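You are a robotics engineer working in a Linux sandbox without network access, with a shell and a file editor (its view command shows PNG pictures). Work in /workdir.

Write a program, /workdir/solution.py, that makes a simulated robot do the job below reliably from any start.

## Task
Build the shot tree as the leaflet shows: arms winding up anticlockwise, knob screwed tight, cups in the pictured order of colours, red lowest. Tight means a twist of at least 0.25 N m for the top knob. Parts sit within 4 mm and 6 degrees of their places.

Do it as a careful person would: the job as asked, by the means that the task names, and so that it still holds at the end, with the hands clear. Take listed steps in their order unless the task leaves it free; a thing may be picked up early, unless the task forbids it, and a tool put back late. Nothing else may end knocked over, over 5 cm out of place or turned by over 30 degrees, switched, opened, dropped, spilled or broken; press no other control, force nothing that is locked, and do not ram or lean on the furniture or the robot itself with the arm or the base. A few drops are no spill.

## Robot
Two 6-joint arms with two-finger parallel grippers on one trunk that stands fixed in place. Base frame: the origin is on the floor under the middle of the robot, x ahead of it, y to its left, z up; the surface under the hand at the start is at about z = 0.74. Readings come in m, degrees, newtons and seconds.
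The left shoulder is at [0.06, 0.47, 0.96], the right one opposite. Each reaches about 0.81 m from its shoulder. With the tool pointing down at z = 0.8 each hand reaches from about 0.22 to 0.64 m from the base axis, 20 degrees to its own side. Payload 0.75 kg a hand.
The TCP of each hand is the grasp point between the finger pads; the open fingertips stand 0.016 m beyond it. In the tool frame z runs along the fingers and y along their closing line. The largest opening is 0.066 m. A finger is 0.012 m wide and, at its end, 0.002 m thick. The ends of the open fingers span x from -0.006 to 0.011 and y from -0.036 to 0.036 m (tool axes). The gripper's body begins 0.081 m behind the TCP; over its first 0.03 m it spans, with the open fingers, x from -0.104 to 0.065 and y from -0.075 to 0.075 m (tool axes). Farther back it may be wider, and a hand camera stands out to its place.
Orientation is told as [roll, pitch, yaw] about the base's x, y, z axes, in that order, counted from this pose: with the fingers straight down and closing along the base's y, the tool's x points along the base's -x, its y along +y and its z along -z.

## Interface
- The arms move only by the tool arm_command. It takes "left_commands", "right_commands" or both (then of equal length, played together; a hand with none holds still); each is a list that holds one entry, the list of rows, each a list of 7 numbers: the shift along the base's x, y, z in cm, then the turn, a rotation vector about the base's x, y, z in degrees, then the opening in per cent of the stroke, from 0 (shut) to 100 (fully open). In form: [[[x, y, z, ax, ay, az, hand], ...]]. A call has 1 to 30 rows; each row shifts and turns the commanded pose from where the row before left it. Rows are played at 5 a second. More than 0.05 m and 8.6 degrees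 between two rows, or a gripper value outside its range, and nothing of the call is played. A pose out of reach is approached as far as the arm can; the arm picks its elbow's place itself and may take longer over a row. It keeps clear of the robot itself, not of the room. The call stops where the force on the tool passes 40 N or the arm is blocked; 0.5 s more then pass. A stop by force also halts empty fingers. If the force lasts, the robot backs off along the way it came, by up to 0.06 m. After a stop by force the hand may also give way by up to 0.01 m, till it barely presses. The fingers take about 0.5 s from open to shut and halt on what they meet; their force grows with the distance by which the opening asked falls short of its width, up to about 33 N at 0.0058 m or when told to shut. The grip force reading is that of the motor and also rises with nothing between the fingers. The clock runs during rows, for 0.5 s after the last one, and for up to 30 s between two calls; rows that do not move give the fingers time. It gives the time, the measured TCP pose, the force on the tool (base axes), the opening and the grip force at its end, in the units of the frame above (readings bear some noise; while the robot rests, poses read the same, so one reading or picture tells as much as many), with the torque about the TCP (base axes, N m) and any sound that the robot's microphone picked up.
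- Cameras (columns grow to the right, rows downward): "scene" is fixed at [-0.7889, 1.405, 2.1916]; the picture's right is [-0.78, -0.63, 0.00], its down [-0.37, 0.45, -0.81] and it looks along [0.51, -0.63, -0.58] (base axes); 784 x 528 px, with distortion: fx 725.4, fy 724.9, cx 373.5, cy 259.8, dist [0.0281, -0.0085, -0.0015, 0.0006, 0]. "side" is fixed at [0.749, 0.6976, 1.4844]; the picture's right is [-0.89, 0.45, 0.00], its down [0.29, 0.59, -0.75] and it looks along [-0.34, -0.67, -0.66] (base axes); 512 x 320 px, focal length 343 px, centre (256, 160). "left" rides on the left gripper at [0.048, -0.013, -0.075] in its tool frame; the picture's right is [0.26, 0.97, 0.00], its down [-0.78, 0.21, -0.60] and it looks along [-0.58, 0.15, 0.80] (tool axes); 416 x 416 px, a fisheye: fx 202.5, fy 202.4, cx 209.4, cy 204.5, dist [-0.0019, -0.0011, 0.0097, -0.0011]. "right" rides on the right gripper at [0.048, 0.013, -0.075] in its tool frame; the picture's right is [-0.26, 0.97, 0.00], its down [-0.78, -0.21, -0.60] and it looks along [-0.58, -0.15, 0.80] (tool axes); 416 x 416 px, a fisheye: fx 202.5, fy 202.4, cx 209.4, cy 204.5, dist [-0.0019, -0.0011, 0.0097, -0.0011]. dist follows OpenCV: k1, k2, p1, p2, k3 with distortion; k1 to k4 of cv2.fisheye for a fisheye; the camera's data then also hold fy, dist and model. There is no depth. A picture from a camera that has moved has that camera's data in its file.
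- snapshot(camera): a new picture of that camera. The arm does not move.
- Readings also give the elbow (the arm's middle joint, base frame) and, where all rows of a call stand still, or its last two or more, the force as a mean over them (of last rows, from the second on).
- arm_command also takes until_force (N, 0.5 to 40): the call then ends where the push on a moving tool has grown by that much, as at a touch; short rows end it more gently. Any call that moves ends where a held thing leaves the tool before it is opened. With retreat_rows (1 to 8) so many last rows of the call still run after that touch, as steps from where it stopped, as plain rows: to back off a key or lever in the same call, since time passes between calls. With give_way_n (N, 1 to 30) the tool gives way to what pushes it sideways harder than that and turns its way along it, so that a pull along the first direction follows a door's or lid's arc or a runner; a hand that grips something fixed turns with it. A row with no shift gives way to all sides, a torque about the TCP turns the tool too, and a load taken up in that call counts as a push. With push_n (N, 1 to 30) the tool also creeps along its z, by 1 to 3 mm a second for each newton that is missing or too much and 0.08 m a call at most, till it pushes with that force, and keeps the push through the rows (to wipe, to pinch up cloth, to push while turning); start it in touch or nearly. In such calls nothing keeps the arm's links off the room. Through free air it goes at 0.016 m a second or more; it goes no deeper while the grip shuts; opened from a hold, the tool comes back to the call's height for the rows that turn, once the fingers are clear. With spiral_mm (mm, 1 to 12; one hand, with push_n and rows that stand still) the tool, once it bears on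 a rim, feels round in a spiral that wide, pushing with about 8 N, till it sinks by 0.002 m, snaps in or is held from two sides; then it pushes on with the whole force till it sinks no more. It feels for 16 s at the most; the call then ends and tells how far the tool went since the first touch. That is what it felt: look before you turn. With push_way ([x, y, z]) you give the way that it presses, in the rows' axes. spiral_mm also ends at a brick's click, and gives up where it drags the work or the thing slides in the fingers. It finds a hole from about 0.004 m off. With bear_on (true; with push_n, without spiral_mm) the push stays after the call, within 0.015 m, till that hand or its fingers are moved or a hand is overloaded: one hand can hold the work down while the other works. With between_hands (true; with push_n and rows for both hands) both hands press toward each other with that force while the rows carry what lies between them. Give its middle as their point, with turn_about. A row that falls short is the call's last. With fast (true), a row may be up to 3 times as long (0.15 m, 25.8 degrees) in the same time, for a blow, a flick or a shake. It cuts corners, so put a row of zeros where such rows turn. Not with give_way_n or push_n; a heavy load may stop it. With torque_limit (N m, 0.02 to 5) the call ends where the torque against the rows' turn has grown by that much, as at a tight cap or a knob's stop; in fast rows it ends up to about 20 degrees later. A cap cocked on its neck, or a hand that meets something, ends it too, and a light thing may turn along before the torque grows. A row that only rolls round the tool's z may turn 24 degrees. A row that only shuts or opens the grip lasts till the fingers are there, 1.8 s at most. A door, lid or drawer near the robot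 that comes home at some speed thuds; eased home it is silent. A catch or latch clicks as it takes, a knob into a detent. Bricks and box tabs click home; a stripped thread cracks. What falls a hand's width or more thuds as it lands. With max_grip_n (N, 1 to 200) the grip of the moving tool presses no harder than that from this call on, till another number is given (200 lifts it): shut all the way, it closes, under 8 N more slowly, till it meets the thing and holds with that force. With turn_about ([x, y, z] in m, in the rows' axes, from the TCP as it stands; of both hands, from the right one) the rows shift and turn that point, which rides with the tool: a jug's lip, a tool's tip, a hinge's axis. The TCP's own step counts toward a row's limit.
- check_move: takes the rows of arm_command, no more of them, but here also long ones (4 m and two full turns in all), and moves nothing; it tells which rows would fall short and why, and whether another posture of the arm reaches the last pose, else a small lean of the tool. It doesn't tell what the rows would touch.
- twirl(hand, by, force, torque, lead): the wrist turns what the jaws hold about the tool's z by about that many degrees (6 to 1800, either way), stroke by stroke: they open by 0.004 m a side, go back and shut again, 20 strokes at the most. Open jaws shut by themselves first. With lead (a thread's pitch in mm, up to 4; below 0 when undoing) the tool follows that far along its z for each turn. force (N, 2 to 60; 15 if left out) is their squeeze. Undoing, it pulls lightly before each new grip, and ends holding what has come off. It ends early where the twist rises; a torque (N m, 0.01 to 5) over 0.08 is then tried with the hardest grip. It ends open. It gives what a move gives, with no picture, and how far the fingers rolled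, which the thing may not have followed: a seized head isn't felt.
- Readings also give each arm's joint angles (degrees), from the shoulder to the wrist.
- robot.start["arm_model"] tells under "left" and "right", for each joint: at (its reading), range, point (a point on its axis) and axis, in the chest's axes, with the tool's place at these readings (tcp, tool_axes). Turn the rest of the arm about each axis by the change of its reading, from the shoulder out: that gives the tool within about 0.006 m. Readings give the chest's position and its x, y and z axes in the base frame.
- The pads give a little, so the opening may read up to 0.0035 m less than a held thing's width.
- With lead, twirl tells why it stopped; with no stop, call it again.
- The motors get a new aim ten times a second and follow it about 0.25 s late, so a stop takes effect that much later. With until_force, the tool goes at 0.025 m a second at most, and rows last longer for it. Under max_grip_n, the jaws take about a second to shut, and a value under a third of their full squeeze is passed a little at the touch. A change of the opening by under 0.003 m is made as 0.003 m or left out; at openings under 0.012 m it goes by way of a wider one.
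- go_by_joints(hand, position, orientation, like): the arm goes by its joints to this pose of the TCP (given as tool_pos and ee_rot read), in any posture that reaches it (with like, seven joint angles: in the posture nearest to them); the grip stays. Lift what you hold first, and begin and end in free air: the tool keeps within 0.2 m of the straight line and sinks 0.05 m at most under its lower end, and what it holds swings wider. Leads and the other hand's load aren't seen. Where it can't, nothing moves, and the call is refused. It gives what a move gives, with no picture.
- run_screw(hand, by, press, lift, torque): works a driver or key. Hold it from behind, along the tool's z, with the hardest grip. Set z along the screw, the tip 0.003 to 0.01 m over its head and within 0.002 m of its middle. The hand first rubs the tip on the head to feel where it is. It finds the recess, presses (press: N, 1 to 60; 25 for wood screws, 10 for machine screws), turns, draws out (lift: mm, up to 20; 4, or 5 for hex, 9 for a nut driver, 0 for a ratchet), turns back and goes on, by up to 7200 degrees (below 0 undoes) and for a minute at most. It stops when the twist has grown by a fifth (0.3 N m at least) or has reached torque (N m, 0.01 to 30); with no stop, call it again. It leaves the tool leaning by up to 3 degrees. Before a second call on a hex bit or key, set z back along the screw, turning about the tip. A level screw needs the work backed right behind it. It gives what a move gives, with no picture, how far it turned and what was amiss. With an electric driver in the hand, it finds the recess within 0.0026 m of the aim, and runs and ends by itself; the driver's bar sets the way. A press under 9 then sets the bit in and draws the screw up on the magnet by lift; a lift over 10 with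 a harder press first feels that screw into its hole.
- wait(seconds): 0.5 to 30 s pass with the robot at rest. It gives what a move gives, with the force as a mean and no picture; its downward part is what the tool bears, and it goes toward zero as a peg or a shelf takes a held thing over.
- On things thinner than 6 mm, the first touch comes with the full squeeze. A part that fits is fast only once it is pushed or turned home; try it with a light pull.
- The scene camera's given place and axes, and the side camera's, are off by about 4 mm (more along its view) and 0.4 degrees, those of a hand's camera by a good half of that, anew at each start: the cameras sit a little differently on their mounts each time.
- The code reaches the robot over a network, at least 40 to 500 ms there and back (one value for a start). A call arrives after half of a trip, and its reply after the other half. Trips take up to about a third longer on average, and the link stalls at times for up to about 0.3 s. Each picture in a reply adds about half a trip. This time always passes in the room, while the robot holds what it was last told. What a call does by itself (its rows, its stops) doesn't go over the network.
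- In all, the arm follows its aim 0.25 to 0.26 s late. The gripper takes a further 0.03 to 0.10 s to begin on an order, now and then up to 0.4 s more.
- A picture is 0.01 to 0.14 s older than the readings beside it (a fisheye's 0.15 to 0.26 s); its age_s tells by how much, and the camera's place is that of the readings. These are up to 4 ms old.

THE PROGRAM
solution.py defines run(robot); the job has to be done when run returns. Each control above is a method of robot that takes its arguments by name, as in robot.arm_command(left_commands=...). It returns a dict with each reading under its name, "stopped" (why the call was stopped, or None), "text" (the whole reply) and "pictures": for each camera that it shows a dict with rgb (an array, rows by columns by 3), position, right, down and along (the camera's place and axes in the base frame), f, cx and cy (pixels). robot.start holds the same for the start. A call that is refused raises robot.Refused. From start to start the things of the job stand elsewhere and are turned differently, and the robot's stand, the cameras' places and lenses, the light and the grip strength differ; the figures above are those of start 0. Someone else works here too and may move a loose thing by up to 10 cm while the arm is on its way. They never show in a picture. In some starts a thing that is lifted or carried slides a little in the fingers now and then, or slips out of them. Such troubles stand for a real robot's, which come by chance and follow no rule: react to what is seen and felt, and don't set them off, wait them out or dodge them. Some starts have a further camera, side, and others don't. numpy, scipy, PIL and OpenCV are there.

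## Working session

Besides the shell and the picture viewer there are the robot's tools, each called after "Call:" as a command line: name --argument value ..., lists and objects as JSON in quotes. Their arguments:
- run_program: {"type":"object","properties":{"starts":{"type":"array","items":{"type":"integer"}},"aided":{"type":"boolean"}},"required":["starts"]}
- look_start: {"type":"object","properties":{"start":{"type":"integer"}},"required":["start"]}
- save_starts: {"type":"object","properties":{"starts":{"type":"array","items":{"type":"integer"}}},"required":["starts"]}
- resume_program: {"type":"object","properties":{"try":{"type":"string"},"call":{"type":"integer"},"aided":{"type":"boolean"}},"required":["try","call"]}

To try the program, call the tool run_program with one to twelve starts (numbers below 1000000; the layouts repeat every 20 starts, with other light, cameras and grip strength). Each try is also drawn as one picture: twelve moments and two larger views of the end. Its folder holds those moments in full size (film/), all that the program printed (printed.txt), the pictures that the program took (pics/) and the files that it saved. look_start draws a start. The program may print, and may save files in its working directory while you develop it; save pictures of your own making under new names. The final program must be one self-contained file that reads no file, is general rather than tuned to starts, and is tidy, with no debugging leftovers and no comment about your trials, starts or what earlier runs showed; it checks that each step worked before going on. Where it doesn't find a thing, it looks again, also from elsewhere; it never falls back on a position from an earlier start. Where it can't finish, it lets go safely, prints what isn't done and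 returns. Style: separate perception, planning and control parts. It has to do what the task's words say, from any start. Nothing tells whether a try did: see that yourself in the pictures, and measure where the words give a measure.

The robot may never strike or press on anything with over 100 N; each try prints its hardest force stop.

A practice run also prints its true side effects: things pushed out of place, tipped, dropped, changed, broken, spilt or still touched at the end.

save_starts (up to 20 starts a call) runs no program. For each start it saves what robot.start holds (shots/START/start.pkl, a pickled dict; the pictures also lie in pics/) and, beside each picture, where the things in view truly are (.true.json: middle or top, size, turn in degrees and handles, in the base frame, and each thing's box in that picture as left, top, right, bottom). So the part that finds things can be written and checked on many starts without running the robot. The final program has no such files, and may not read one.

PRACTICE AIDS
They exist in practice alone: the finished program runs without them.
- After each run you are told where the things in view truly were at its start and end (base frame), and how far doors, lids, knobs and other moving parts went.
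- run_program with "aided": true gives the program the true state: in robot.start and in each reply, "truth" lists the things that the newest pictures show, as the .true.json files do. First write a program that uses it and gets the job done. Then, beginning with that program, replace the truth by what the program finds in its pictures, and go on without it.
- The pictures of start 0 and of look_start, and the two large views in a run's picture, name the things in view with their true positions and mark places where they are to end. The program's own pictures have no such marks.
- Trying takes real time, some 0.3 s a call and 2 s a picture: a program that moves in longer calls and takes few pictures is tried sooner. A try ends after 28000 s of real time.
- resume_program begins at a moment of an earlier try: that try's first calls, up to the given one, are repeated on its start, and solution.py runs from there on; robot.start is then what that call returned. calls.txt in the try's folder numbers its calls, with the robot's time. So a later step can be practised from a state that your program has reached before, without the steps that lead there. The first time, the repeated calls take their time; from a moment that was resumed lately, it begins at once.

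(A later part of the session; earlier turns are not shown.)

```bash
cd /workdir && cat src/a_geometry.py src/d_control.py
```

```text
"""Builds the shot tree: eight arms up the post, the knob screwed tight, eight cups on the dishes.

Perception calibrates both robot arms against the things on the table and keeps a map of these things.
Planning picks grasps, places to hand things over and free paths on that map.
Control turns joint paths into rows for the robot. The job strings the steps together and checks each.
Lengths are in metres, angles in radians, poses 4 x 4 matrices; z = 0 is the table top.
"""
import itertools
from collections import Counter, namedtuple
from functools import partial

import cv2
import numpy as np
from scipy.optimize import least_squares
from scipy.sparse.csgraph import dijkstra
from scipy.spatial import ConvexHull
from scipy.spatial.transform import Rotation

MM = 1e-3
DEG = np.pi / 180
UP = np.array([0.0, 0.0, 1.0])
SIDES = {"right": -1, "left": 1}
COLOUR_ORDER = ["red", "orange", "yellow", "green", "teal", "blue", "purple", "pink"]


class Trouble(Exception):
    """A step did not work."""


# ======================================================================================================
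# Geometry
# ======================================================================================================

def rot(axis, angle):
    """Rotation matrices about a coordinate axis (0, 1 or 2) for one angle or an array of them."""
    angle = np.asarray(angle, float)
    i, j = (axis + 1) % 3, (axis + 2) % 3
    R = np.zeros(angle.shape + (3, 3))
    R[..., axis, axis] = 1
    R[..., i, i] = R[..., j, j] = np.cos(angle)
    R[..., j, i] = np.sin(angle)
    R[..., i, j] = -np.sin(angle)
    return R


def pose(R=np.eye(3), p=(0, 0, 0)):
    R, p = np.asarray(R, float), np.asarray(p, float)
    T = np.zeros(np.broadcast_shapes(R.shape[:-2], p.shape[:-1]) + (4, 4))
    T[..., :3, :3], T[..., :3, 3], T[..., 3, 3] = R, p, 1
    return T


def flat_pose(x, y, yaw=0.0, z=0.0):
    return pose(rot(2, yaw), (x, y, z))


def raised(T, height):
    """The pose moved up by a height, or by each of an array of heights."""
    return pose(p=np.multiply.outer(height, UP)) @ T


def invert(T):
    return np.linalg.inv(T)


def moved(T, points):
    return points @ np.swapaxes(T[..., :3, :3], -1, -2) + T[..., None, :3, 3]


def from_twist(x):
    return pose(cv2.Rodrigues(np.array(x[3:], float))[0], x[:3])


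def to_twist(T):
    return np.r_[T[:3, 3], Rotation.from_matrix(T[:3, :3]).as_rotvec()]


def adjoint(T):
    """Carries a small twist from the frame T into the frame that T is given in."""
    A = np.zeros((6, 6))
    A[:3, :3] = A[3:, 3:] = T[:3, :3]
    A[:3, 3:] = np.cross(T[:3, 3], T[:3, :3].T).T
    return A


def unit(v):
    return v / (np.linalg.norm(v, axis=-1, keepdims=True) + 1e-12)


def wrap(angle, period=2 * np.pi):
    return (angle + period / 2) % period - period / 2


def yaw_of(T):
    return np.arctan2(T[1, 0], T[0, 0])


def tilt_of(T):
    return np.arccos(np.clip(T[2, 2], -1, 1))


def between(A, B, shares):
    """Poses on the straight way from A to B."""
    turn = Rotation.from_matrix(B[:3, :3] @ A[:3, :3].T).as_rotvec()
    return pose(Rotation.from_rotvec(np.outer(shares, turn)).as_matrix() @ A[:3, :3],
                A[:3, 3] + np.outer(shares, B[:3, 3] - A[:3, 3]))


def apart(A, B):
    """Distance and angle between two poses."""
    twist = to_twist(invert(A) @ B)
    return np.linalg.norm(twist[:3]), np.linalg.norm(twist[3:])


def eased(rows):
    """Shares of a way, one a row, that start and end slowly."""
    t = np.arange(1, rows + 1) / rows
    return t - np.sin(2 * np.pi * t) / (3 * np.pi)


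def spread(shift, turn):
    """Covariance of a twist; shift in mm and turn in degrees, each one number or three."""
    return np.diag(np.r_[np.ones(3) * shift * MM, np.ones(3) * turn * DEG] ** 2)


# ======================================================================================================
# The robot's build
# ======================================================================================================

TABLE_HEIGHT = 0.74
SHOULDER = {side: np.array([0.06, 0.47 * sign, 0.96 - TABLE_HEIGHT]) for side, sign in SIDES.items()}
UPPER_ARM, ELBOW_KINK = np.hypot(0.3, 0.05955), np.arctan2(0.05955, 0.3)
FOREARM, WRIST_TO_TCP = 0.3, 0.1997
JOINT_MIN = np.array([-110, -95, 25, -150, 12, -171]) * DEG
JOINT_MAX = np.array([110, 68, 168, 150, 122, 171]) * DEG
FINGERS_DOWN = np.diag([-1.0, 1.0, -1.0])
FLANGE_TO_TOOL = rot(1, np.pi / 2)
TRUNK_EDGE = np.array([0.182, 0.135])  # x and z of the upper front edge that the robot keeps its hands off
STROKE = 0.066
PINCH = np.array([0.004, 0.0, 0.012])  # where the fingertips touch a thing, in the tool frame


def forward(side, q):
    """Elbow, wrist and tool pose for joint angles q[..., 6]."""
    swing = rot(2, q[..., 0])
    elbow = SHOULDER[side] + UPPER_ARM * (swing @ rot(1, q[..., 1] + ELBOW_KINK))[..., 2]
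    forearm = swing @ rot(1, q[..., 1] + q[..., 2] - np.pi / 2)
    wrist = elbow + FOREARM * forearm[..., 0]
    flange = forearm @ rot(0, q[..., 3]) @ rot(1, q[..., 4]) @ rot(0, q[..., 5])
    return elbow, wrist, pose(flange @ FLANGE_TO_TOOL, wrist + WRIST_TO_TCP * flange[..., 0])


def inverse(side, T):
    """Joint angles for tool poses T[..., 4, 4]; a pose out of reach gives a straight elbow."""
    wrist = T[..., :3, 3] - WRIST_TO_TCP * T[..., :3, 2] - SHOULDER[side]
    out, height = np.hypot(wrist[..., 0], wrist[..., 1]), wrist[..., 2]
    span = np.hypot(out, height)
    bend = np.arccos(np.clip((UPPER_ARM ** 2 + span ** 2 - FOREARM ** 2) / (2 * UPPER_ARM * span), -1, 1))
    lean = np.arctan2(out, height) - bend
    dip = np.arctan2(UPPER_ARM * np.cos(lean) - height, out - UPPER_ARM * np.sin(lean))
    swing = np.arctan2(wrist[..., 1], wrist[..., 0])
    M = np.swapaxes(rot(2, swing) @ rot(1, dip), -1, -2) @ T[..., :3, :3] @ FLANGE_TO_TOOL.T
    return np.stack([swing, lean - ELBOW_KINK, dip + np.pi / 2 - lean + ELBOW_KINK,
                     np.arctan2(M[..., 1, 0], -M[..., 2, 0]), np.arccos(np.clip(M[..., 0, 0], -1, 1)),
                     np.arctan2(M[..., 0, 1], M[..., 0, 2])], -1)


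def within_limits(q):
    return ((q >= JOINT_MIN) & (q <= JOINT_MAX)).all(-1)


def gravity_levers(side, q):
    """How strongly the arm's weight loads each joint, as lever lengths."""
    elbow, wrist, tool = forward(side, q)
    out = rot(2, q[..., 0])[..., 0]
    forearm = unit(wrist - elbow)
    hand = 0.05 * tool[..., :3, 2]
    at_elbow = wrist - elbow + hand
    at_shoulder = at_elbow + 1.5 * (elbow - SHOULDER[side])
    pitch_axis = unit(np.cross(forearm, hand))
    zero = np.zeros(q.shape[:-1])
    return np.stack([zero, (at_shoulder * out).sum(-1), (at_elbow * out).sum(-1),
                     -np.cross(forearm, hand)[..., 2], -np.cross(pitch_axis, hand)[..., 2], zero], -1)


def leaning(azimuth, tilt, camera_on_top):
    """Tool orientation whose fingers lean by tilt toward an azimuth and close along a level line."""
    return rot(2, azimuth) @ rot(1, -np.asarray(tilt)) @ FINGERS_DOWN @ rot(2, np.pi * np.asarray(camera_on_top))


def pinching(point, R):
    """Tool pose with orientation R that has its fingertips at a point."""
    return pose(R, point - R @ PINCH)


# Balls (x, y, z, radius; mm) that cover a finger, with y counted outward from its pad, and the rest of a hand.
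FINGER_BALLS = MM * np.array([
    (4, 2, 11, 5), (3, 4, -1, 8), (2, 7, -16, 11), (-7, 10, -33, 11), (11, 10, -33, 11),
    (-11, 16, -54, 15), (15, 16, -54, 15), (0, 20, -72, 18)])
BODY_BALLS = MM * np.array(
    [(x, y, -97, 19) for x in (-12, 12) for y in (-60, -30, 0, 30, 60)]
    + [(0, y, -127, 28) for y in (-45, 0, 45)] + [(0, 0, -160, 38), (0, 0, -200, 40)]
    + [(-88, -8, -113, 26), (-88, 8, -113, 26), (-50, 0, -112, 20), (47, -12, -90, 19), (47, 12, -90, 19)])
# Convex pieces of a finger (mm) as the hand's own camera sees it.
FINGER_OUTLINE = [MM * np.array(piece) for piece in (
    [(x, y, 16) for x in (-2, 9.5) for y in (0, 2)] + [(x, y, -46) for x in (-21, 24) for y in (2.5, 24)],
    [(x, y, z) for x, z in ((-25, -46), (26, -44), (29, -55), (26, -72), (-25, -72)) for y in (5, 30)])]


def hand_balls(opening):
    finger = FINGER_BALLS + (0, opening / 2, 0, 0)
    return np.vstack([finger, finger * (1, -1, 1, 1), BODY_BALLS])


# ======================================================================================================
# The parts' shapes
# ======================================================================================================

BASE_RADIUS, BASE_HEIGHT, FIRST_SEAT = 0.078, 0.012, 0.0335
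POST_FLAT, POST_SHOULDER, POST_TOP, STUD_TOP = 0.012, 0.1945, 0.2005, 0.214
RING_FLAT, BORE_FLAT, RING_HEIGHT = 0.018, 0.01235, 0.021
ARM_LENGTH, DISH_RADIUS, DISH_HEIGHT, DISH_FLOOR = 0.098, 0.023, 0.014, 0.004
CUP_FOOT, CUP_RIM, CUP_HEIGHT = 0.017, 0.0225, 0.056
KNOB_RADIUS, KNURL_HEIGHT, KNOB_HEIGHT, THREAD_PITCH = 0.018, 0.013, 0.0365, 0.00125
FACET, CROWN = np.pi / 4, ARM_LENGTH + DISH_RADIUS

# layers: groups of convex pieces, later groups in front; hole: the two mouths of a bore;
# creases: sharp edges (both ends and both faces' normals);
# drums: upright cylinders (x, bottom, top, radius, bore) that fill the part.
Shape = namedtuple("Shape", "name layers hole creases drums centre")


def circle(radius, z, x=0.0, corners=32, phase=0.0):
    a = (np.arange(corners) + phase) * 2 * np.pi / corners
    return np.c_[x + radius * np.cos(a), radius * np.sin(a), np.full(corners, z)]


def octagon(flat, z):
    return circle(flat / np.cos(FACET / 2), z, corners=8, phase=0.5)


def lathe(*profile, x=0.0, corners=32):
    return np.vstack([circle(radius, z, x, corners) for radius, z in profile])


def creases_of(piece):
    hull = ConvexHull(piece)
    normals = hull.equations[:, :3]
    return np.array([(*piece[np.delete(hull.simplices[face], k)], normals[face], normals[other])
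                     for face, others in enumerate(hull.neighbors) for k, other in enumerate(others)
                     if face < other and normals[face] @ normals[other] < 0.95])


RING = np.vstack([octagon(RING_FLAT, 0), octagon(RING_FLAT, RING_HEIGHT)])
BORE = (octagon(BORE_FLAT, 0), octagon(BORE_FLAT, RING_HEIGHT))
POST = np.vstack([octagon(POST_FLAT, FIRST_SEAT), octagon(POST_FLAT, POST_SHOULDER), octagon(0.009, POST_TOP)])
NO_CREASES = np.zeros((0, 4, 3))
ARM = Shape(
    "arm",
    [[RING, np.array(list(itertools.product((RING_FLAT, ARM_LENGTH - 0.022), (-0.005, 0.005), (0, 0.008)))),
      lathe((DISH_RADIUS, 0), (DISH_RADIUS, DISH_HEIGHT), x=ARM_LENGTH)]],
    BORE,
    np.array([c for c in creases_of(RING) if c[:2, 2].min() > 0]
             + [(a, b, UP, unit(-(a + b) * (1, 1, 0))) for a, b in zip(BORE[1], np.roll(BORE[1], 1, 0))]),
    np.array([(0, 0, RING_HEIGHT, 0.019, 0.0128), (ARM_LENGTH, 0, DISH_HEIGHT, DISH_RADIUS, 0)]
             + [(x, 0, 0.008, 0.006, 0) for x in (0.025, 0.036, 0.047, 0.058, 0.069)]),
    np.array([0.05, 0, 0.008]))
CUP = Shape(
    "cup", [[lathe((CUP_FOOT, 0), (CUP_RIM, CUP_HEIGHT))]], (), NO_CREASES,
    np.array([(0, 0, 0.02, 0.019, 0), (0, 0.02, 0.04, 0.021, 0), (0, 0.04, CUP_HEIGHT, CUP_RIM, 0)]),
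    np.array([0, 0, 0.03]))
KNOB = Shape(
    "knob",
    [[lathe((KNOB_RADIUS, 0), (KNOB_RADIUS, KNURL_HEIGHT)),
      lathe((0.0073, KNURL_HEIGHT), (0.0122, 0.0287), (0.00785, KNOB_HEIGHT))]], (), NO_CREASES,
    np.array([(0, 0, KNURL_HEIGHT, KNOB_RADIUS, 0), (0, KNURL_HEIGHT, KNOB_HEIGHT, 0.0122, 0)]),
    np.array([0, 0, 0.013]))
TREE = Shape(
    "tree",
    [[lathe((BASE_RADIUS, 0), (BASE_RADIUS, BASE_HEIGHT), corners=64)],
     [POST, lathe((0.004, POST_TOP), (0.004, STUD_TOP), corners=16)]], (),
    np.array([c for c in creases_of(POST) if c[:2, 2].max() > FIRST_SEAT]),
    np.array([(0, 0, BASE_HEIGHT, BASE_RADIUS, 0), (0, 0, FIRST_SEAT, 0.019, 0), (0, 0, POST_TOP, 0.0125, 0),
              (0, 0, STUD_TOP, 0.004, 0)]),
    np.array([0, 0, 0.006]))
IN_DISH = flat_pose(ARM_LENGTH, 0, 0, DISH_FLOOR)


def seat(level):
    """Pose of the arm on that level (0 is the lowest) in the frame of the base."""
    return flat_pose(0, 0, level * FACET, FIRST_SEAT + level * RING_HEIGHT)


def balls_of(shape):
    """Balls (x, y, z, radius) that roughly cover a part."""
    x, bottom, top, radius, _ = shape.drums.T
    half = np.minimum(radius, (top - bottom) / 2 + 0.002)
    balls = []
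    for k in range(len(x)):
        inner = radius[k] - half[k]
        centres = circle(inner, (bottom[k] + top[k]) / 2, x[k], 6 if inner > 0.002 else 1)
        balls.append(np.c_[centres, np.full(len(centres), half[k])])
    return np.vstack(balls)




# ======================================================================================================
# Control
# ======================================================================================================

JOINT_SAG = np.array([0, 2.3, 1.3, 7, 7, 0]) * DEG  # per metre of gravity lever
JOINT_FRICTION = np.array([0.16, 0.5, 0.4, 0.16, 0.27, 0.25]) * DEG
LOADED_FRICTION = np.array([0, 1.15, 0, 0, 0, 0]) * DEG  # per metre of gravity lever
ROW_SHIFT, ROW_TURN, ROWS_PER_CALL = 0.049, 8.5 * DEG, 30


def tool_reading(side, reply):
    R = Rotation.from_euler("xyz", reply[side + "_ee_rot"], degrees=True).as_matrix() @ FINGERS_DOWN
    return pose(R, np.array(reply[side + "_tool_pos"]) - TABLE_HEIGHT * UP)


class Limb:
    """One robot arm. It follows paths of joint readings and makes up for the joints' sag and friction."""

    def __init__(self, robot, side):
        self.robot, self.side = robot, side
        self.take(robot.start)
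        self.command = self.q - self.sag(self.q)
        self.opening = STROKE

    def take(self, reply):
        self.q = inverse(self.side, tool_reading(self.side, reply))
        self.width = reply[self.side + "_grip_width"]
        trace("force", self, np.array(reply[self.side + "_ft_force"]))
        self.torque = np.array(reply[self.side + "_ft_torque"])
        self.stopped = reply.get("stopped")

    def twist(self):
        """Torque about an upright axis, as the last joint feels it, which the arm's friction spoils least."""
        axis = forward(self.side, self.q)[2][:3, 2]
        return self.torque @ axis / axis[2]

    def sag(self, q):
        return JOINT_SAG * gravity_levers(self.side, q)

    def play(self, commands, openings=None, **options):
        """Sends one row for each joint command, or several where the step is too long for one."""
        openings = np.broadcast_to(self.opening if openings is None else openings, len(commands))
        poses = forward(self.side, np.vstack([self.command, commands]))[2]
        rows = []
        for before, after, opening in zip(poses, poses[1:], openings):
            shift = after[:3, 3] - before[:3, 3]
            turn = Rotation.from_matrix(after[:3, :3] @ before[:3, :3].T).as_rotvec()
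            n = int(max(np.linalg.norm(shift) / ROW_SHIFT, np.linalg.norm(turn) / ROW_TURN)) + 1
            rows += [np.r_[shift * 100 / n, turn / DEG / n, 100 * min(opening / STROKE, 1)].tolist()] * n
        self.command, self.opening = commands[-1], float(openings[-1])
        for first in range(0, len(rows), ROWS_PER_CALL):
            call = {self.side + "_commands": [rows[first:first + ROWS_PER_CALL]]}
            self.take(self.robot.arm_command(**call, **options))
            if self.stopped:
                self.command = self.q
                break

    def follow(self, path, openings=None, touching=False, **options):
        """Goes through joint readings, one a row, and comes to rest at the last."""
        levers = gravity_levers(self.side, path)
        friction = JOINT_FRICTION + LOADED_FRICTION * np.abs(levers)
        plain = path - JOINT_SAG * levers
        commands, last, way = [], self.q, np.zeros(6)
        for q, command, lag in zip(path, plain, friction):
            moving = np.abs(q - last) > 0.04 * DEG
            way, last = np.where(moving, np.sign(q - last), way), np.where(moving, q, last)
            commands.append(command + way * lag)
        if openings is not None:
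            openings = np.pad(np.broadcast_to(openings, len(path)), (0, 2), mode="edge")
        self.play(np.array(commands + [commands[-1], plain[-1]]), openings, **options)
        if not touching and not self.stopped:
            self.command = self.command + 0.5 * (self.q - path[-1])

    def travel(self, waypoints, opening=None):
        """Goes straight in joint space from one waypoint to the next, easing in and out of each."""
        path, start = [], self.q
        for end in waypoints:
            tools = forward(self.side, np.linspace(start, end, 9))[2]
            length = np.linalg.norm(np.diff(tools[:, :3, 3], axis=0), axis=1).sum()
            rows = int(max(length / 0.03, np.abs(end - start).max() / (6 * DEG))) + 2
            path.append(start + np.outer(eased(rows), end - start))
            start = end
        self.follow(np.vstack(path), opening)

    def grip(self, opening, squeeze=None):
        options = {} if squeeze is None else {"max_grip_n": squeeze}
        self.play(np.array([self.command] * 2), opening, **options)
```

```bash
cd /workdir && sed -n 1,400p src/b_perception.py
```

```text
# ======================================================================================================
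# Perception: pictures
# ======================================================================================================

# Middle and half width of each colour's hues, in degrees.
HUES = {"red": (359, 10), "orange": (19, 10), "gold": (44, 17), "yellow": (53, 10), "green": (118, 25),
        "teal": (178, 18), "blue": (226, 16), "purple": (268, 18), "pink": (332, 14)}
WORK_AREA = np.array([(0.2, -0.62), (0.86, 0.62)])


def camera_reading(picture):
    u, _, v = np.linalg.svd(np.array([picture["right"], picture["down"], picture["along"]], float).T)
    return pose(u @ v, np.array(picture["position"]) - TABLE_HEIGHT * UP)


def ramp(value, start, end):
    return np.clip((value - start) / (end - start), 0, 1)


def sample(image, pixels):
    """Values of an image at pixels[..., 2]; zero outside it."""
    flat = np.asarray(pixels, np.float32).reshape(len(pixels), -1, 2)
    values = cv2.remap(image, flat, None, cv2.INTER_LINEAR, borderValue=0)
    return values.reshape(pixels.shape[:-1] + image.shape[2:])


def on_level(origin, directions, height):
    """Where rays meet a level plane; rays that miss it end far away."""
    return origin + directions * ((height - origin[2]) / np.minimum(directions[..., 2:], -0.01))


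def in_work_area(points, margin=0.0):
    return ((points[..., :2] > WORK_AREA[0] - margin) & (points[..., :2] < WORK_AREA[1] + margin)).all(-1)


class View:
    """A picture of a hand's fisheye camera, with the joint readings and the opening that go with it."""

    def __init__(self, side, picture, mount, q, opening):
        self.side, self.q = side, q
        self.focal = np.array([picture["f"], picture["fy"]])
        self.middle = np.array([picture["cx"], picture["cy"]])
        self.bend = np.r_[picture["dist"][::-1], 1]
        self.read = self.camera = forward(side, q)[2] @ mount  # the map corrects the camera's pose
        self.size = picture["rgb"].shape[:2]
        self.clear = self.unhidden(invert(mount), opening)
        light = (picture["rgb"] / np.float32(255)) ** 2.2
        self.light = light / self.table_colour(light)
        self.tone = self.light ** (1 / 2.2)
        self.hsv = cv2.cvtColor(cv2.GaussianBlur(self.tone, (0, 0), 0.6), cv2.COLOR_RGB2HSV)
        dx, dy = (cv2.Sobel(self.tone, cv2.CV_32F, *order, scale=1 / 8) for order in ((1, 0), (0, 1)))
        self.slopes = np.dstack([(dx * dx).mean(2), 2 * (dx * dy).mean(2), (dy * dy).mean(2)])
        self.likenesses = {}

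    def distorted(self, angle):
        return angle * np.polyval(self.bend, angle ** 2)

    def project(self, points):
        """Pixels of points given in the camera's frame."""
        off_axis = np.hypot(points[..., 0], points[..., 1]) + 1e-12
        scale = self.distorted(np.arctan2(off_axis, points[..., 2])) / off_axis
        return self.middle + self.focal * points[..., :2] * scale[..., None]

    def rays(self, pixels):
        flat = (pixels - self.middle) / self.focal
        off_axis = np.linalg.norm(flat, axis=-1, keepdims=True) + 1e-12
        angles = np.linspace(0, 1.55, 200)
        angle = np.interp(off_axis, self.distorted(angles), angles)
        return np.concatenate([flat * np.sin(angle) / off_axis, np.cos(angle)], -1)

    def unhidden(self, from_tool, opening):
        """Mask of the pixels inside the lens's circle that the hand itself does not cover."""
        mask = np.zeros(self.size, np.uint8)
        cv2.circle(mask, tuple(int(c) for c in self.middle), int(1.13 * self.focal[0]), 1, -1)
        mask[int(self.middle[1] + 0.88 * self.focal[1]):] = 0
        for piece, sign in itertools.product(FINGER_OUTLINE, (1, -1)):
            piece = (piece + (0, opening / 2, 0)) * (1, sign, 1)
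            self.paint(mask, moved(from_tool, np.linspace(piece[:, None], piece[None], 7).reshape(-1, 3)), 0)
        return cv2.erode(mask, np.ones((7, 7), np.uint8), borderValue=0).astype(np.float32)

    def paint(self, mask, points, value):
        cv2.fillConvexPoly(mask, cv2.convexHull(self.project(points).round().astype(np.int32)), value)

    def table_colour(self, light):
        rows, columns = np.nonzero(self.clear[::4, ::4])
        spots = on_level(self.read[:3, 3], self.rays(4.0 * np.c_[columns, rows]) @ self.read[:3, :3].T, 0)
        colours = light[::4, ::4][rows, columns]
        on_table = in_work_area(spots, -0.08)
        colours = colours[on_table] if on_table.sum() > 200 else colours
        low, high = np.percentile(colours.min(1), (50, 90))
        return np.median(colours[(colours.min(1) >= low) & (colours.min(1) <= high)], 0) + np.float32(1e-3)

    def likeness(self, colour):
        """For each pixel, from 0 to 1, how much it looks like a part of that colour."""
        if colour not in self.likenesses:
            hue, saturation, value = np.moveaxis(self.hsv, 2, 0)
            if colour == "dark":
                like = ramp(value, 0.62, 0.42) * ramp(saturation * value, 0.2, 0.12)
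            else:
                middle, width = HUES[colour]
                like = ramp(np.abs(wrap(hue - middle, 360)), width + 3, width - 3)
                like = like * ramp(saturation, 0.15, 0.35) * ramp(value, 0.08, 0.16)
                if colour == "gold":
                    like = np.maximum(like, ramp(value, 1.15, 1.25))
            self.likenesses[colour] = like.astype(np.float32)
        return self.likenesses[colour]


# ======================================================================================================
# Perception: fitting a part's edges to a picture
# ======================================================================================================

# points and normals in the part's frame; outer tells the outline from creases.
Edges = namedtuple("Edges", "points normals outer")
# information and evidence: normal equations of the twist; quality: share of the outline that was found.
Fit = namedtuple("Fit", "twist information evidence quality surprise")


def along_edges(starts, ends, eye, step):
    """Points a given angle apart on a chain of straight edges, with normals square to the line of sight."""
    lengths = np.linalg.norm(unit(starts - eye) - unit(ends - eye), axis=1) + 1e-9
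    reached = np.r_[0, np.cumsum(lengths)]
    places = np.arange(step / 2, reached[-1], step)
    k = np.searchsorted(reached, places) - 1
    near, far = np.linalg.norm(starts[k] - eye, axis=1), np.linalg.norm(ends[k] - eye, axis=1)
    share = (places - reached[k]) / lengths[k]
    points = starts[k] + (ends - starts)[k] * (share * near / (share * near + (1 - share) * far))[:, None]
    return points, unit(np.cross((ends - starts)[k], points - eye))


def edges_of(shape, eye, step):
    """The edges of a part that show from an eye in its frame."""
    def rim(piece):
        rays = unit(piece - eye)
        axis = unit(rays.mean(0))
        right = unit(np.cross(axis, (0.3, 0.5, 0.8)))
        flat = rays @ np.c_[right, np.cross(axis, right)] / np.maximum(rays @ axis, 1e-3)[:, None]
        corners = piece[cv2.convexHull((1000 * flat).astype(np.float32), returnPoints=False)[:, 0]]
        return corners, np.roll(corners, -1, 0)

    def depth(points, loop):
        return -(unit(points - eye) @ unit(np.cross(loop[1] - loop[0], loop[0] - eye)).T).max(1)

    found = []
    loops = [(layer, rim(piece)) for layer, pieces in enumerate(shape.layers) for piece in pieces]
    for layer, loop in loops:
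        points, normals = along_edges(*loop, eye, step)
        keep = np.ones(len(points), bool)
        for other_layer, other in loops:
            if other is not loop and other_layer >= layer:
                keep &= depth(points, other) < -step / 2
        found.append((points[keep], normals[keep], np.ones(keep.sum(), bool)))
    mouths = [rim(mouth) for mouth in shape.hole]
    for loop, other in zip(mouths, mouths[::-1]):
        points, normals = along_edges(*loop, eye, step)
        keep = depth(points, other) > step / 2
        found.append((points[keep], -normals[keep], np.ones(keep.sum(), bool)))
    facing = (unit(eye - shape.creases[:, :1]) * shape.creases[:, 2:]).sum(2).min(1) > 0.09
    if facing.any() and np.linalg.norm(shape.creases[:, 0] - eye, axis=1).min() < 0.2:
        points, normals = along_edges(shape.creases[facing, 0], shape.creases[facing, 1], eye, step)
        found.append((points, normals, np.zeros(len(points), bool)))
    return Edges(*map(np.concatenate, zip(*found)))


def project_edges(view, T, edges):
    """Pixels and normals of edges for a pose T in the camera's frame, and the pixels' change with its twist."""
    points = moved(T, edges.points)
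    pixels = view.project(points)
    by_shift = np.stack([view.project(points + 1e-5 * axis) - pixels for axis in T[:3, :3].T], 2) / 1e-5
    normals = unit((by_shift @ edges.normals[:, :, None])[..., 0])
    return pixels, normals, np.concatenate([by_shift, np.cross(edges.points[:, None], by_shift)], 2)


def search_pose(view, T, edges, likeness, doubt):
    """The twist, within a covariance, that lays the edges best on the picture, by ever closer sampling."""
    some = slice(None, None, len(edges.points) // 120 + 1)
    edges = Edges(*(field[some] for field in edges))
    pixels, normals, change = project_edges(view, T, edges)
    across = (normals[:, :, None] * change).sum(1)
    products = np.c_[normals[:, 0] ** 2, normals.prod(1), normals[:, 1] ** 2]
    random = np.random.default_rng(0)
    stiffness = np.linalg.inv(doubt)
    middle, scatter = np.zeros(6), doubt
    for _ in range(6):
        blur = np.sqrt(((across @ scatter) * across).sum(1).mean())
        if blur < 0.7:
            break
        twists = middle + random.standard_normal((300, 6)) @ np.linalg.cholesky(scatter).T
        twists[0] = middle
        tried = pixels + np.moveaxis(change @ twists.T, 2, 0)
        reach = np.clip(0.6 * blur, 1.5, 5) * normals
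        step = sample(likeness, tried - reach) - sample(likeness, tried + reach)
        slope = np.sqrt(np.maximum((sample(view.slopes, tried) * products).sum(2), 0))
        score = (step * edges.outer + np.minimum(slope / 0.07, 1)).mean(1)
        score -= 0.008 * ((twists @ stiffness) * twists).sum(1)
        best = twists[np.argsort(-score)[:20]]
        middle, scatter = best[:10].mean(0), np.cov(best.T) + 0.03 * scatter
    return middle


def find_edges(view, pixels, normals, outer, likeness, reach):
    """Offsets along the normals to the likeliest edge in the picture, and how plain each one is (0 to 1)."""
    offsets = np.arange(-reach - 1.5, reach + 1.6, 0.5)
    lines = pixels[:, None] + normals[:, None] * offsets[:, None]
    aside = 0.8 * (normals[:, ::-1] * (1, -1))[:, None]
    light = (sample(view.light, lines + aside) + sample(view.light, lines - aside)) / 2
    slope = np.linalg.norm(light[:, 1:-3] + light[:, :-4] - light[:, 3:-1] - light[:, 4:], axis=2)
    before, peak, after = slope[:, :-2], slope[:, 1:-1], slope[:, 2:]
    tone, like = light ** (1 / 2.2), sample(likeness, lines)
    plain = ramp(np.linalg.norm(tone[:, :-6] - tone[:, 6:], axis=2), 0.04, 0.25) * (peak >= before) * (peak > after)
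    expected = 1 + 0.6 * outer[:, None] * (like[:, :-6] - like[:, 6:])
    k = np.argmax(plain * expected * np.exp(-0.5 * (offsets[3:-3] / reach) ** 2), 1)
    before, peak, after, plain = (a[np.arange(len(k)), k] for a in (before, peak, after, plain))
    return offsets[3:-3][k] + 0.25 * (before - after) / np.minimum(before - 2 * peak + after, -1e-6), plain


def fit_pose(view, T, edges, likeness, doubt):
    """Fits the twist of a part whose pose T in the camera's frame is known up to a covariance."""
    twist = np.r_[search_pose(view, T, edges, likeness, doubt), 0]  # the last entry widens the outline
    stiffness = np.diag(np.r_[np.zeros(6), 1 / 0.3 ** 2])
    stiffness[:6, :6] = np.linalg.inv(doubt)
    for reach in (3.0, 2.0, 1.5):
        pixels, normals, change = project_edges(view, T @ from_twist(twist[:6]), edges)
        offsets, plain = find_edges(view, pixels, normals, edges.outer, likeness, reach)
        A = np.c_[(normals[:, :, None] * change).sum(1), edges.outer]
        target = offsets + A[:, :6] @ twist[:6]
        for _ in range(4):
            miss = target - A @ twist
            weighted = A.T * plain / (1 + (3 * miss / reach) ** 2) ** 2 / 0.45 ** 2
            twist = np.linalg.solve(weighted @ A + stiffness, weighted @ target)
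    H, b = weighted @ A, weighted @ target
    widening = H[:6, 6] / (H[6, 6] + stiffness[6, 6])
    quality = np.mean(((np.abs(miss) < 1) & (plain > 0.3))[edges.outer])
    return Fit(twist[:6], H[:6, :6] - np.outer(widening, H[6, :6]), b[:6] - widening * b[6], quality,
               twist @ stiffness @ twist)


# ======================================================================================================
# Perception: the map
# ======================================================================================================

# What sets a robot arm's true pose apart from its readings: joint offsets, joint flex per lever, the twist of
# its stand, a slack that changes with the posture and the twist of its camera.
OFFSETS, FLEX, STAND, SLACK, MOUNT = range(5)
CALIBRATION_DOUBT = [np.eye(6) * (3 * DEG) ** 2, np.diag((np.array([0.01, 2, 2, 7, 7, 0.01]) * DEG) ** 2),
                     spread(6, 0.1), spread(1.0, 0.25), spread(2.5, 0.25)]
MOST_BODIES = 18


class Body:
    """A part on the map. Its pose is kept in the frame of its holder: None, a side's hand or the tree."""

    def __init__(self, shape, colour, number):
        self.shape, self.colour = shape, colour
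        self.slot = slice(60 + 6 * number, 66 + 6 * number)
        self.name = f"{colour} {shape.name}" if shape is CUP else shape.name
        self.holder, self.local = None, np.eye(4)
        self.lost = self.seen = self.sliding = False


class Drums:
    """The cylinders that fill some parts, for tests of what they hide and of what touches them."""

    def __init__(self, placed):
        rows = [np.r_[moved(T, np.array([[x, 0, (bottom + top) / 2]]))[0], T[:3, 2], (top - bottom) / 2, radius, bore]
                for shape, T in placed for x, bottom, top, radius, bore in shape.drums]
        rows = np.reshape(rows, (-1, 9))
        self.middle, self.axis = rows[:, :3], rows[:, 3:6]
        self.half, self.radius, self.bore = rows[:, 6:].T

    def split(self, points):
        offset = points[..., None, :] - self.middle
        along = (offset * self.axis).sum(-1)
        return along, offset - along[..., None] * self.axis

    def hide(self, points, eye, margin):
        (start, off_start), (end, off_end) = self.split(points), self.split(eye)
        rise, run = end - start + 1e-9, off_end - off_start
        first, last = np.sort(np.clip([(-self.half - start) / rise, (self.half - start) / rise], 0, 1), 0)
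        nearest = np.clip(-(off_start * run).sum(-1) / ((run * run).sum(-1) + 1e-12), first, last)
        entering, passing, leaving = (np.linalg.norm(off_start + t[..., None] * run, axis=-1)
                                      for t in (first, nearest, last))
        through_bore = np.maximum(entering, leaving) < self.bore - margin
        return ((last > first) & (passing < self.radius + margin) & ~through_bore).any(1)

    def distance(self, points, limit=0.08):
        """From each point to the nearest drum, up to a limit; below zero inside one."""
        flat = points.reshape(-1, 3)
        result = np.full(len(flat), limit)
        bounds = np.hypot(self.half, self.radius) + limit
        squared = (flat ** 2).sum(1)[:, None] + (self.middle ** 2).sum(1) - flat @ (2 * self.middle.T)
        point, drum = np.nonzero(squared < bounds ** 2)
        along = ((flat[point] - self.middle[drum]) * self.axis[drum]).sum(1)
        out = np.sqrt(np.maximum(squared[point, drum] - along ** 2, 0)) - self.radius[drum]
        above = np.abs(along) - self.half[drum]
        gap = np.hypot(np.maximum(out, 0), np.maximum(above, 0)) + np.minimum(np.maximum(out, above), 0)
        np.minimum.at(result, point, gap)
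        return result.reshape(points.shape[:-1])


class Map:
    """A Kalman filter over the calibration of both robot arms and the poses of all parts."""

    def __init__(self, mounts):
        self.mounts = mounts
        self.calibration = {side: np.zeros((5, 6)) for side in SIDES}
        self.posture = {side: np.zeros(6) for side in SIDES}
        self.bodies = []
        self.doubt = np.zeros((60 + 6 * MOST_BODIES,) * 2)
        for side, (term, doubt) in itertools.product(SIDES, enumerate(CALIBRATION_DOUBT)):
            self.doubt[self.slot(side, term), self.slot(side, term)] = doubt

    @staticmethod
    def slot(side, term):
        first = 15 * (SIDES[side] + 1) + 6 * term
        return slice(first, first + 6)

    def true_joints(self, side, q):
        terms = self.calibration[side]
        return q + terms[OFFSETS] + terms[FLEX] * gravity_levers(side, q)

    def tool(self, side, q=None):
        """True pose of the tool at joint readings q, by default at the present ones."""
        terms = self.calibration[side]
        nominal = forward(side, self.true_joints(side, self.posture[side] if q is None else q))[2]
        return from_twist(terms[STAND]) @ nominal @ from_twist(terms[SLACK])

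    def camera(self, side, q=None):
        return self.tool(side, q) @ self.mounts[side] @ from_twist(self.calibration[side][MOUNT])

    def readings(self, side, T):
        """Joint readings at which the tool truly has the poses T."""
        terms = self.calibration[side]
        q = inverse(side, invert(from_twist(terms[STAND])) @ T @ invert(from_twist(terms[SLACK]))) - terms[OFFSETS]
        return q - terms[FLEX] * gravity_levers(side, q)

    def pose(self, body):
        if body.holder is None:
            return body.local
        return (self.tool(body.holder) if body.holder in SIDES else self.pose(body.holder)) @ body.local

    def placed(self, without=()):
        return [(body.shape, self.pose(body)) for body in self.bodies if body not in without]

    def drums(self, without=()):
        return Drums(self.placed(without))

    def loose(self):
        """The parts that lie on the table."""
        return [body for body in self.bodies if body.holder is None and body.shape is not TREE]

    def add(self, shape, colour):
        self.bodies.append(Body(shape, colour, len(self.bodies)))
        return self.bodies[-1]

    def put(self, body, local, doubt, holder=None):
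        """Starts a part's estimate afresh."""
        body.holder, body.local, body.lost = holder, local, False
        self.doubt[body.slot] = self.doubt[:, body.slot] = 0
        self.loosen(body, doubt)

    def loosen(self, body, doubt):
        self.doubt[body.slot, body.slot] += doubt

    def move(self, side, q):
        """The arm has come to new joint readings: what is known of its slack fades with the way gone."""
        way = np.abs(q - self.posture[side]).max()
        kept, slot = np.exp(-way / (70 * DEG)) * (0.98 if way > 0.05 * DEG else 1), self.slot(side, SLACK)
        self.posture[side] = q
        self.calibration[side][SLACK] *= kept
        self.doubt[slot] *= kept
        self.doubt[:, slot] *= kept
        self.doubt[slot, slot] += (1 - kept ** 2) * CALIBRATION_DOUBT[SLACK]

    def tool_change(self, side):
        """How the tool's pose, as a twist in the base frame, depends on the filter's state."""
        J, q = np.zeros((6, len(self.doubt))), self.posture[side]
        tools = forward(side, self.true_joints(side, q) + 1e-6 * np.eye(7, 6))[2]
        D = tools[:6] @ invert(tools[6])
        by_joint = np.c_[D[:, :3, 3], D[:, 2, 1], D[:, 0, 2], D[:, 1, 0]].T / 1e-6
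        J[:, self.slot(side, OFFSETS)], J[:, self.slot(side, FLEX)] = by_joint, by_joint * gravity_levers(side, q)
        J[:, self.slot(side, STAND)], J[:, self.slot(side, SLACK)] = np.eye(6), adjoint(tools[6])
        return J

    def body_change(self, body):
        if body.holder is None:
            J = np.zeros((6, len(self.doubt)))
        else:
            J = self.tool_change(body.holder) if body.holder in SIDES else self.body_change(body.holder)
        J[:, body.slot] += adjoint(self.pose(body))
        return J

    def correct(self, J, fit, noise):
        """Takes in a fit of the twist J @ state, which is itself off by a covariance noise."""
        spill = self.doubt @ J.T
        gain = spill @ np.linalg.inv(np.eye(6) + fit.information @ (J @ spill + noise))
        step = gain @ fit.evidence
        self.doubt -= gain @ fit.information @ spill.T
```

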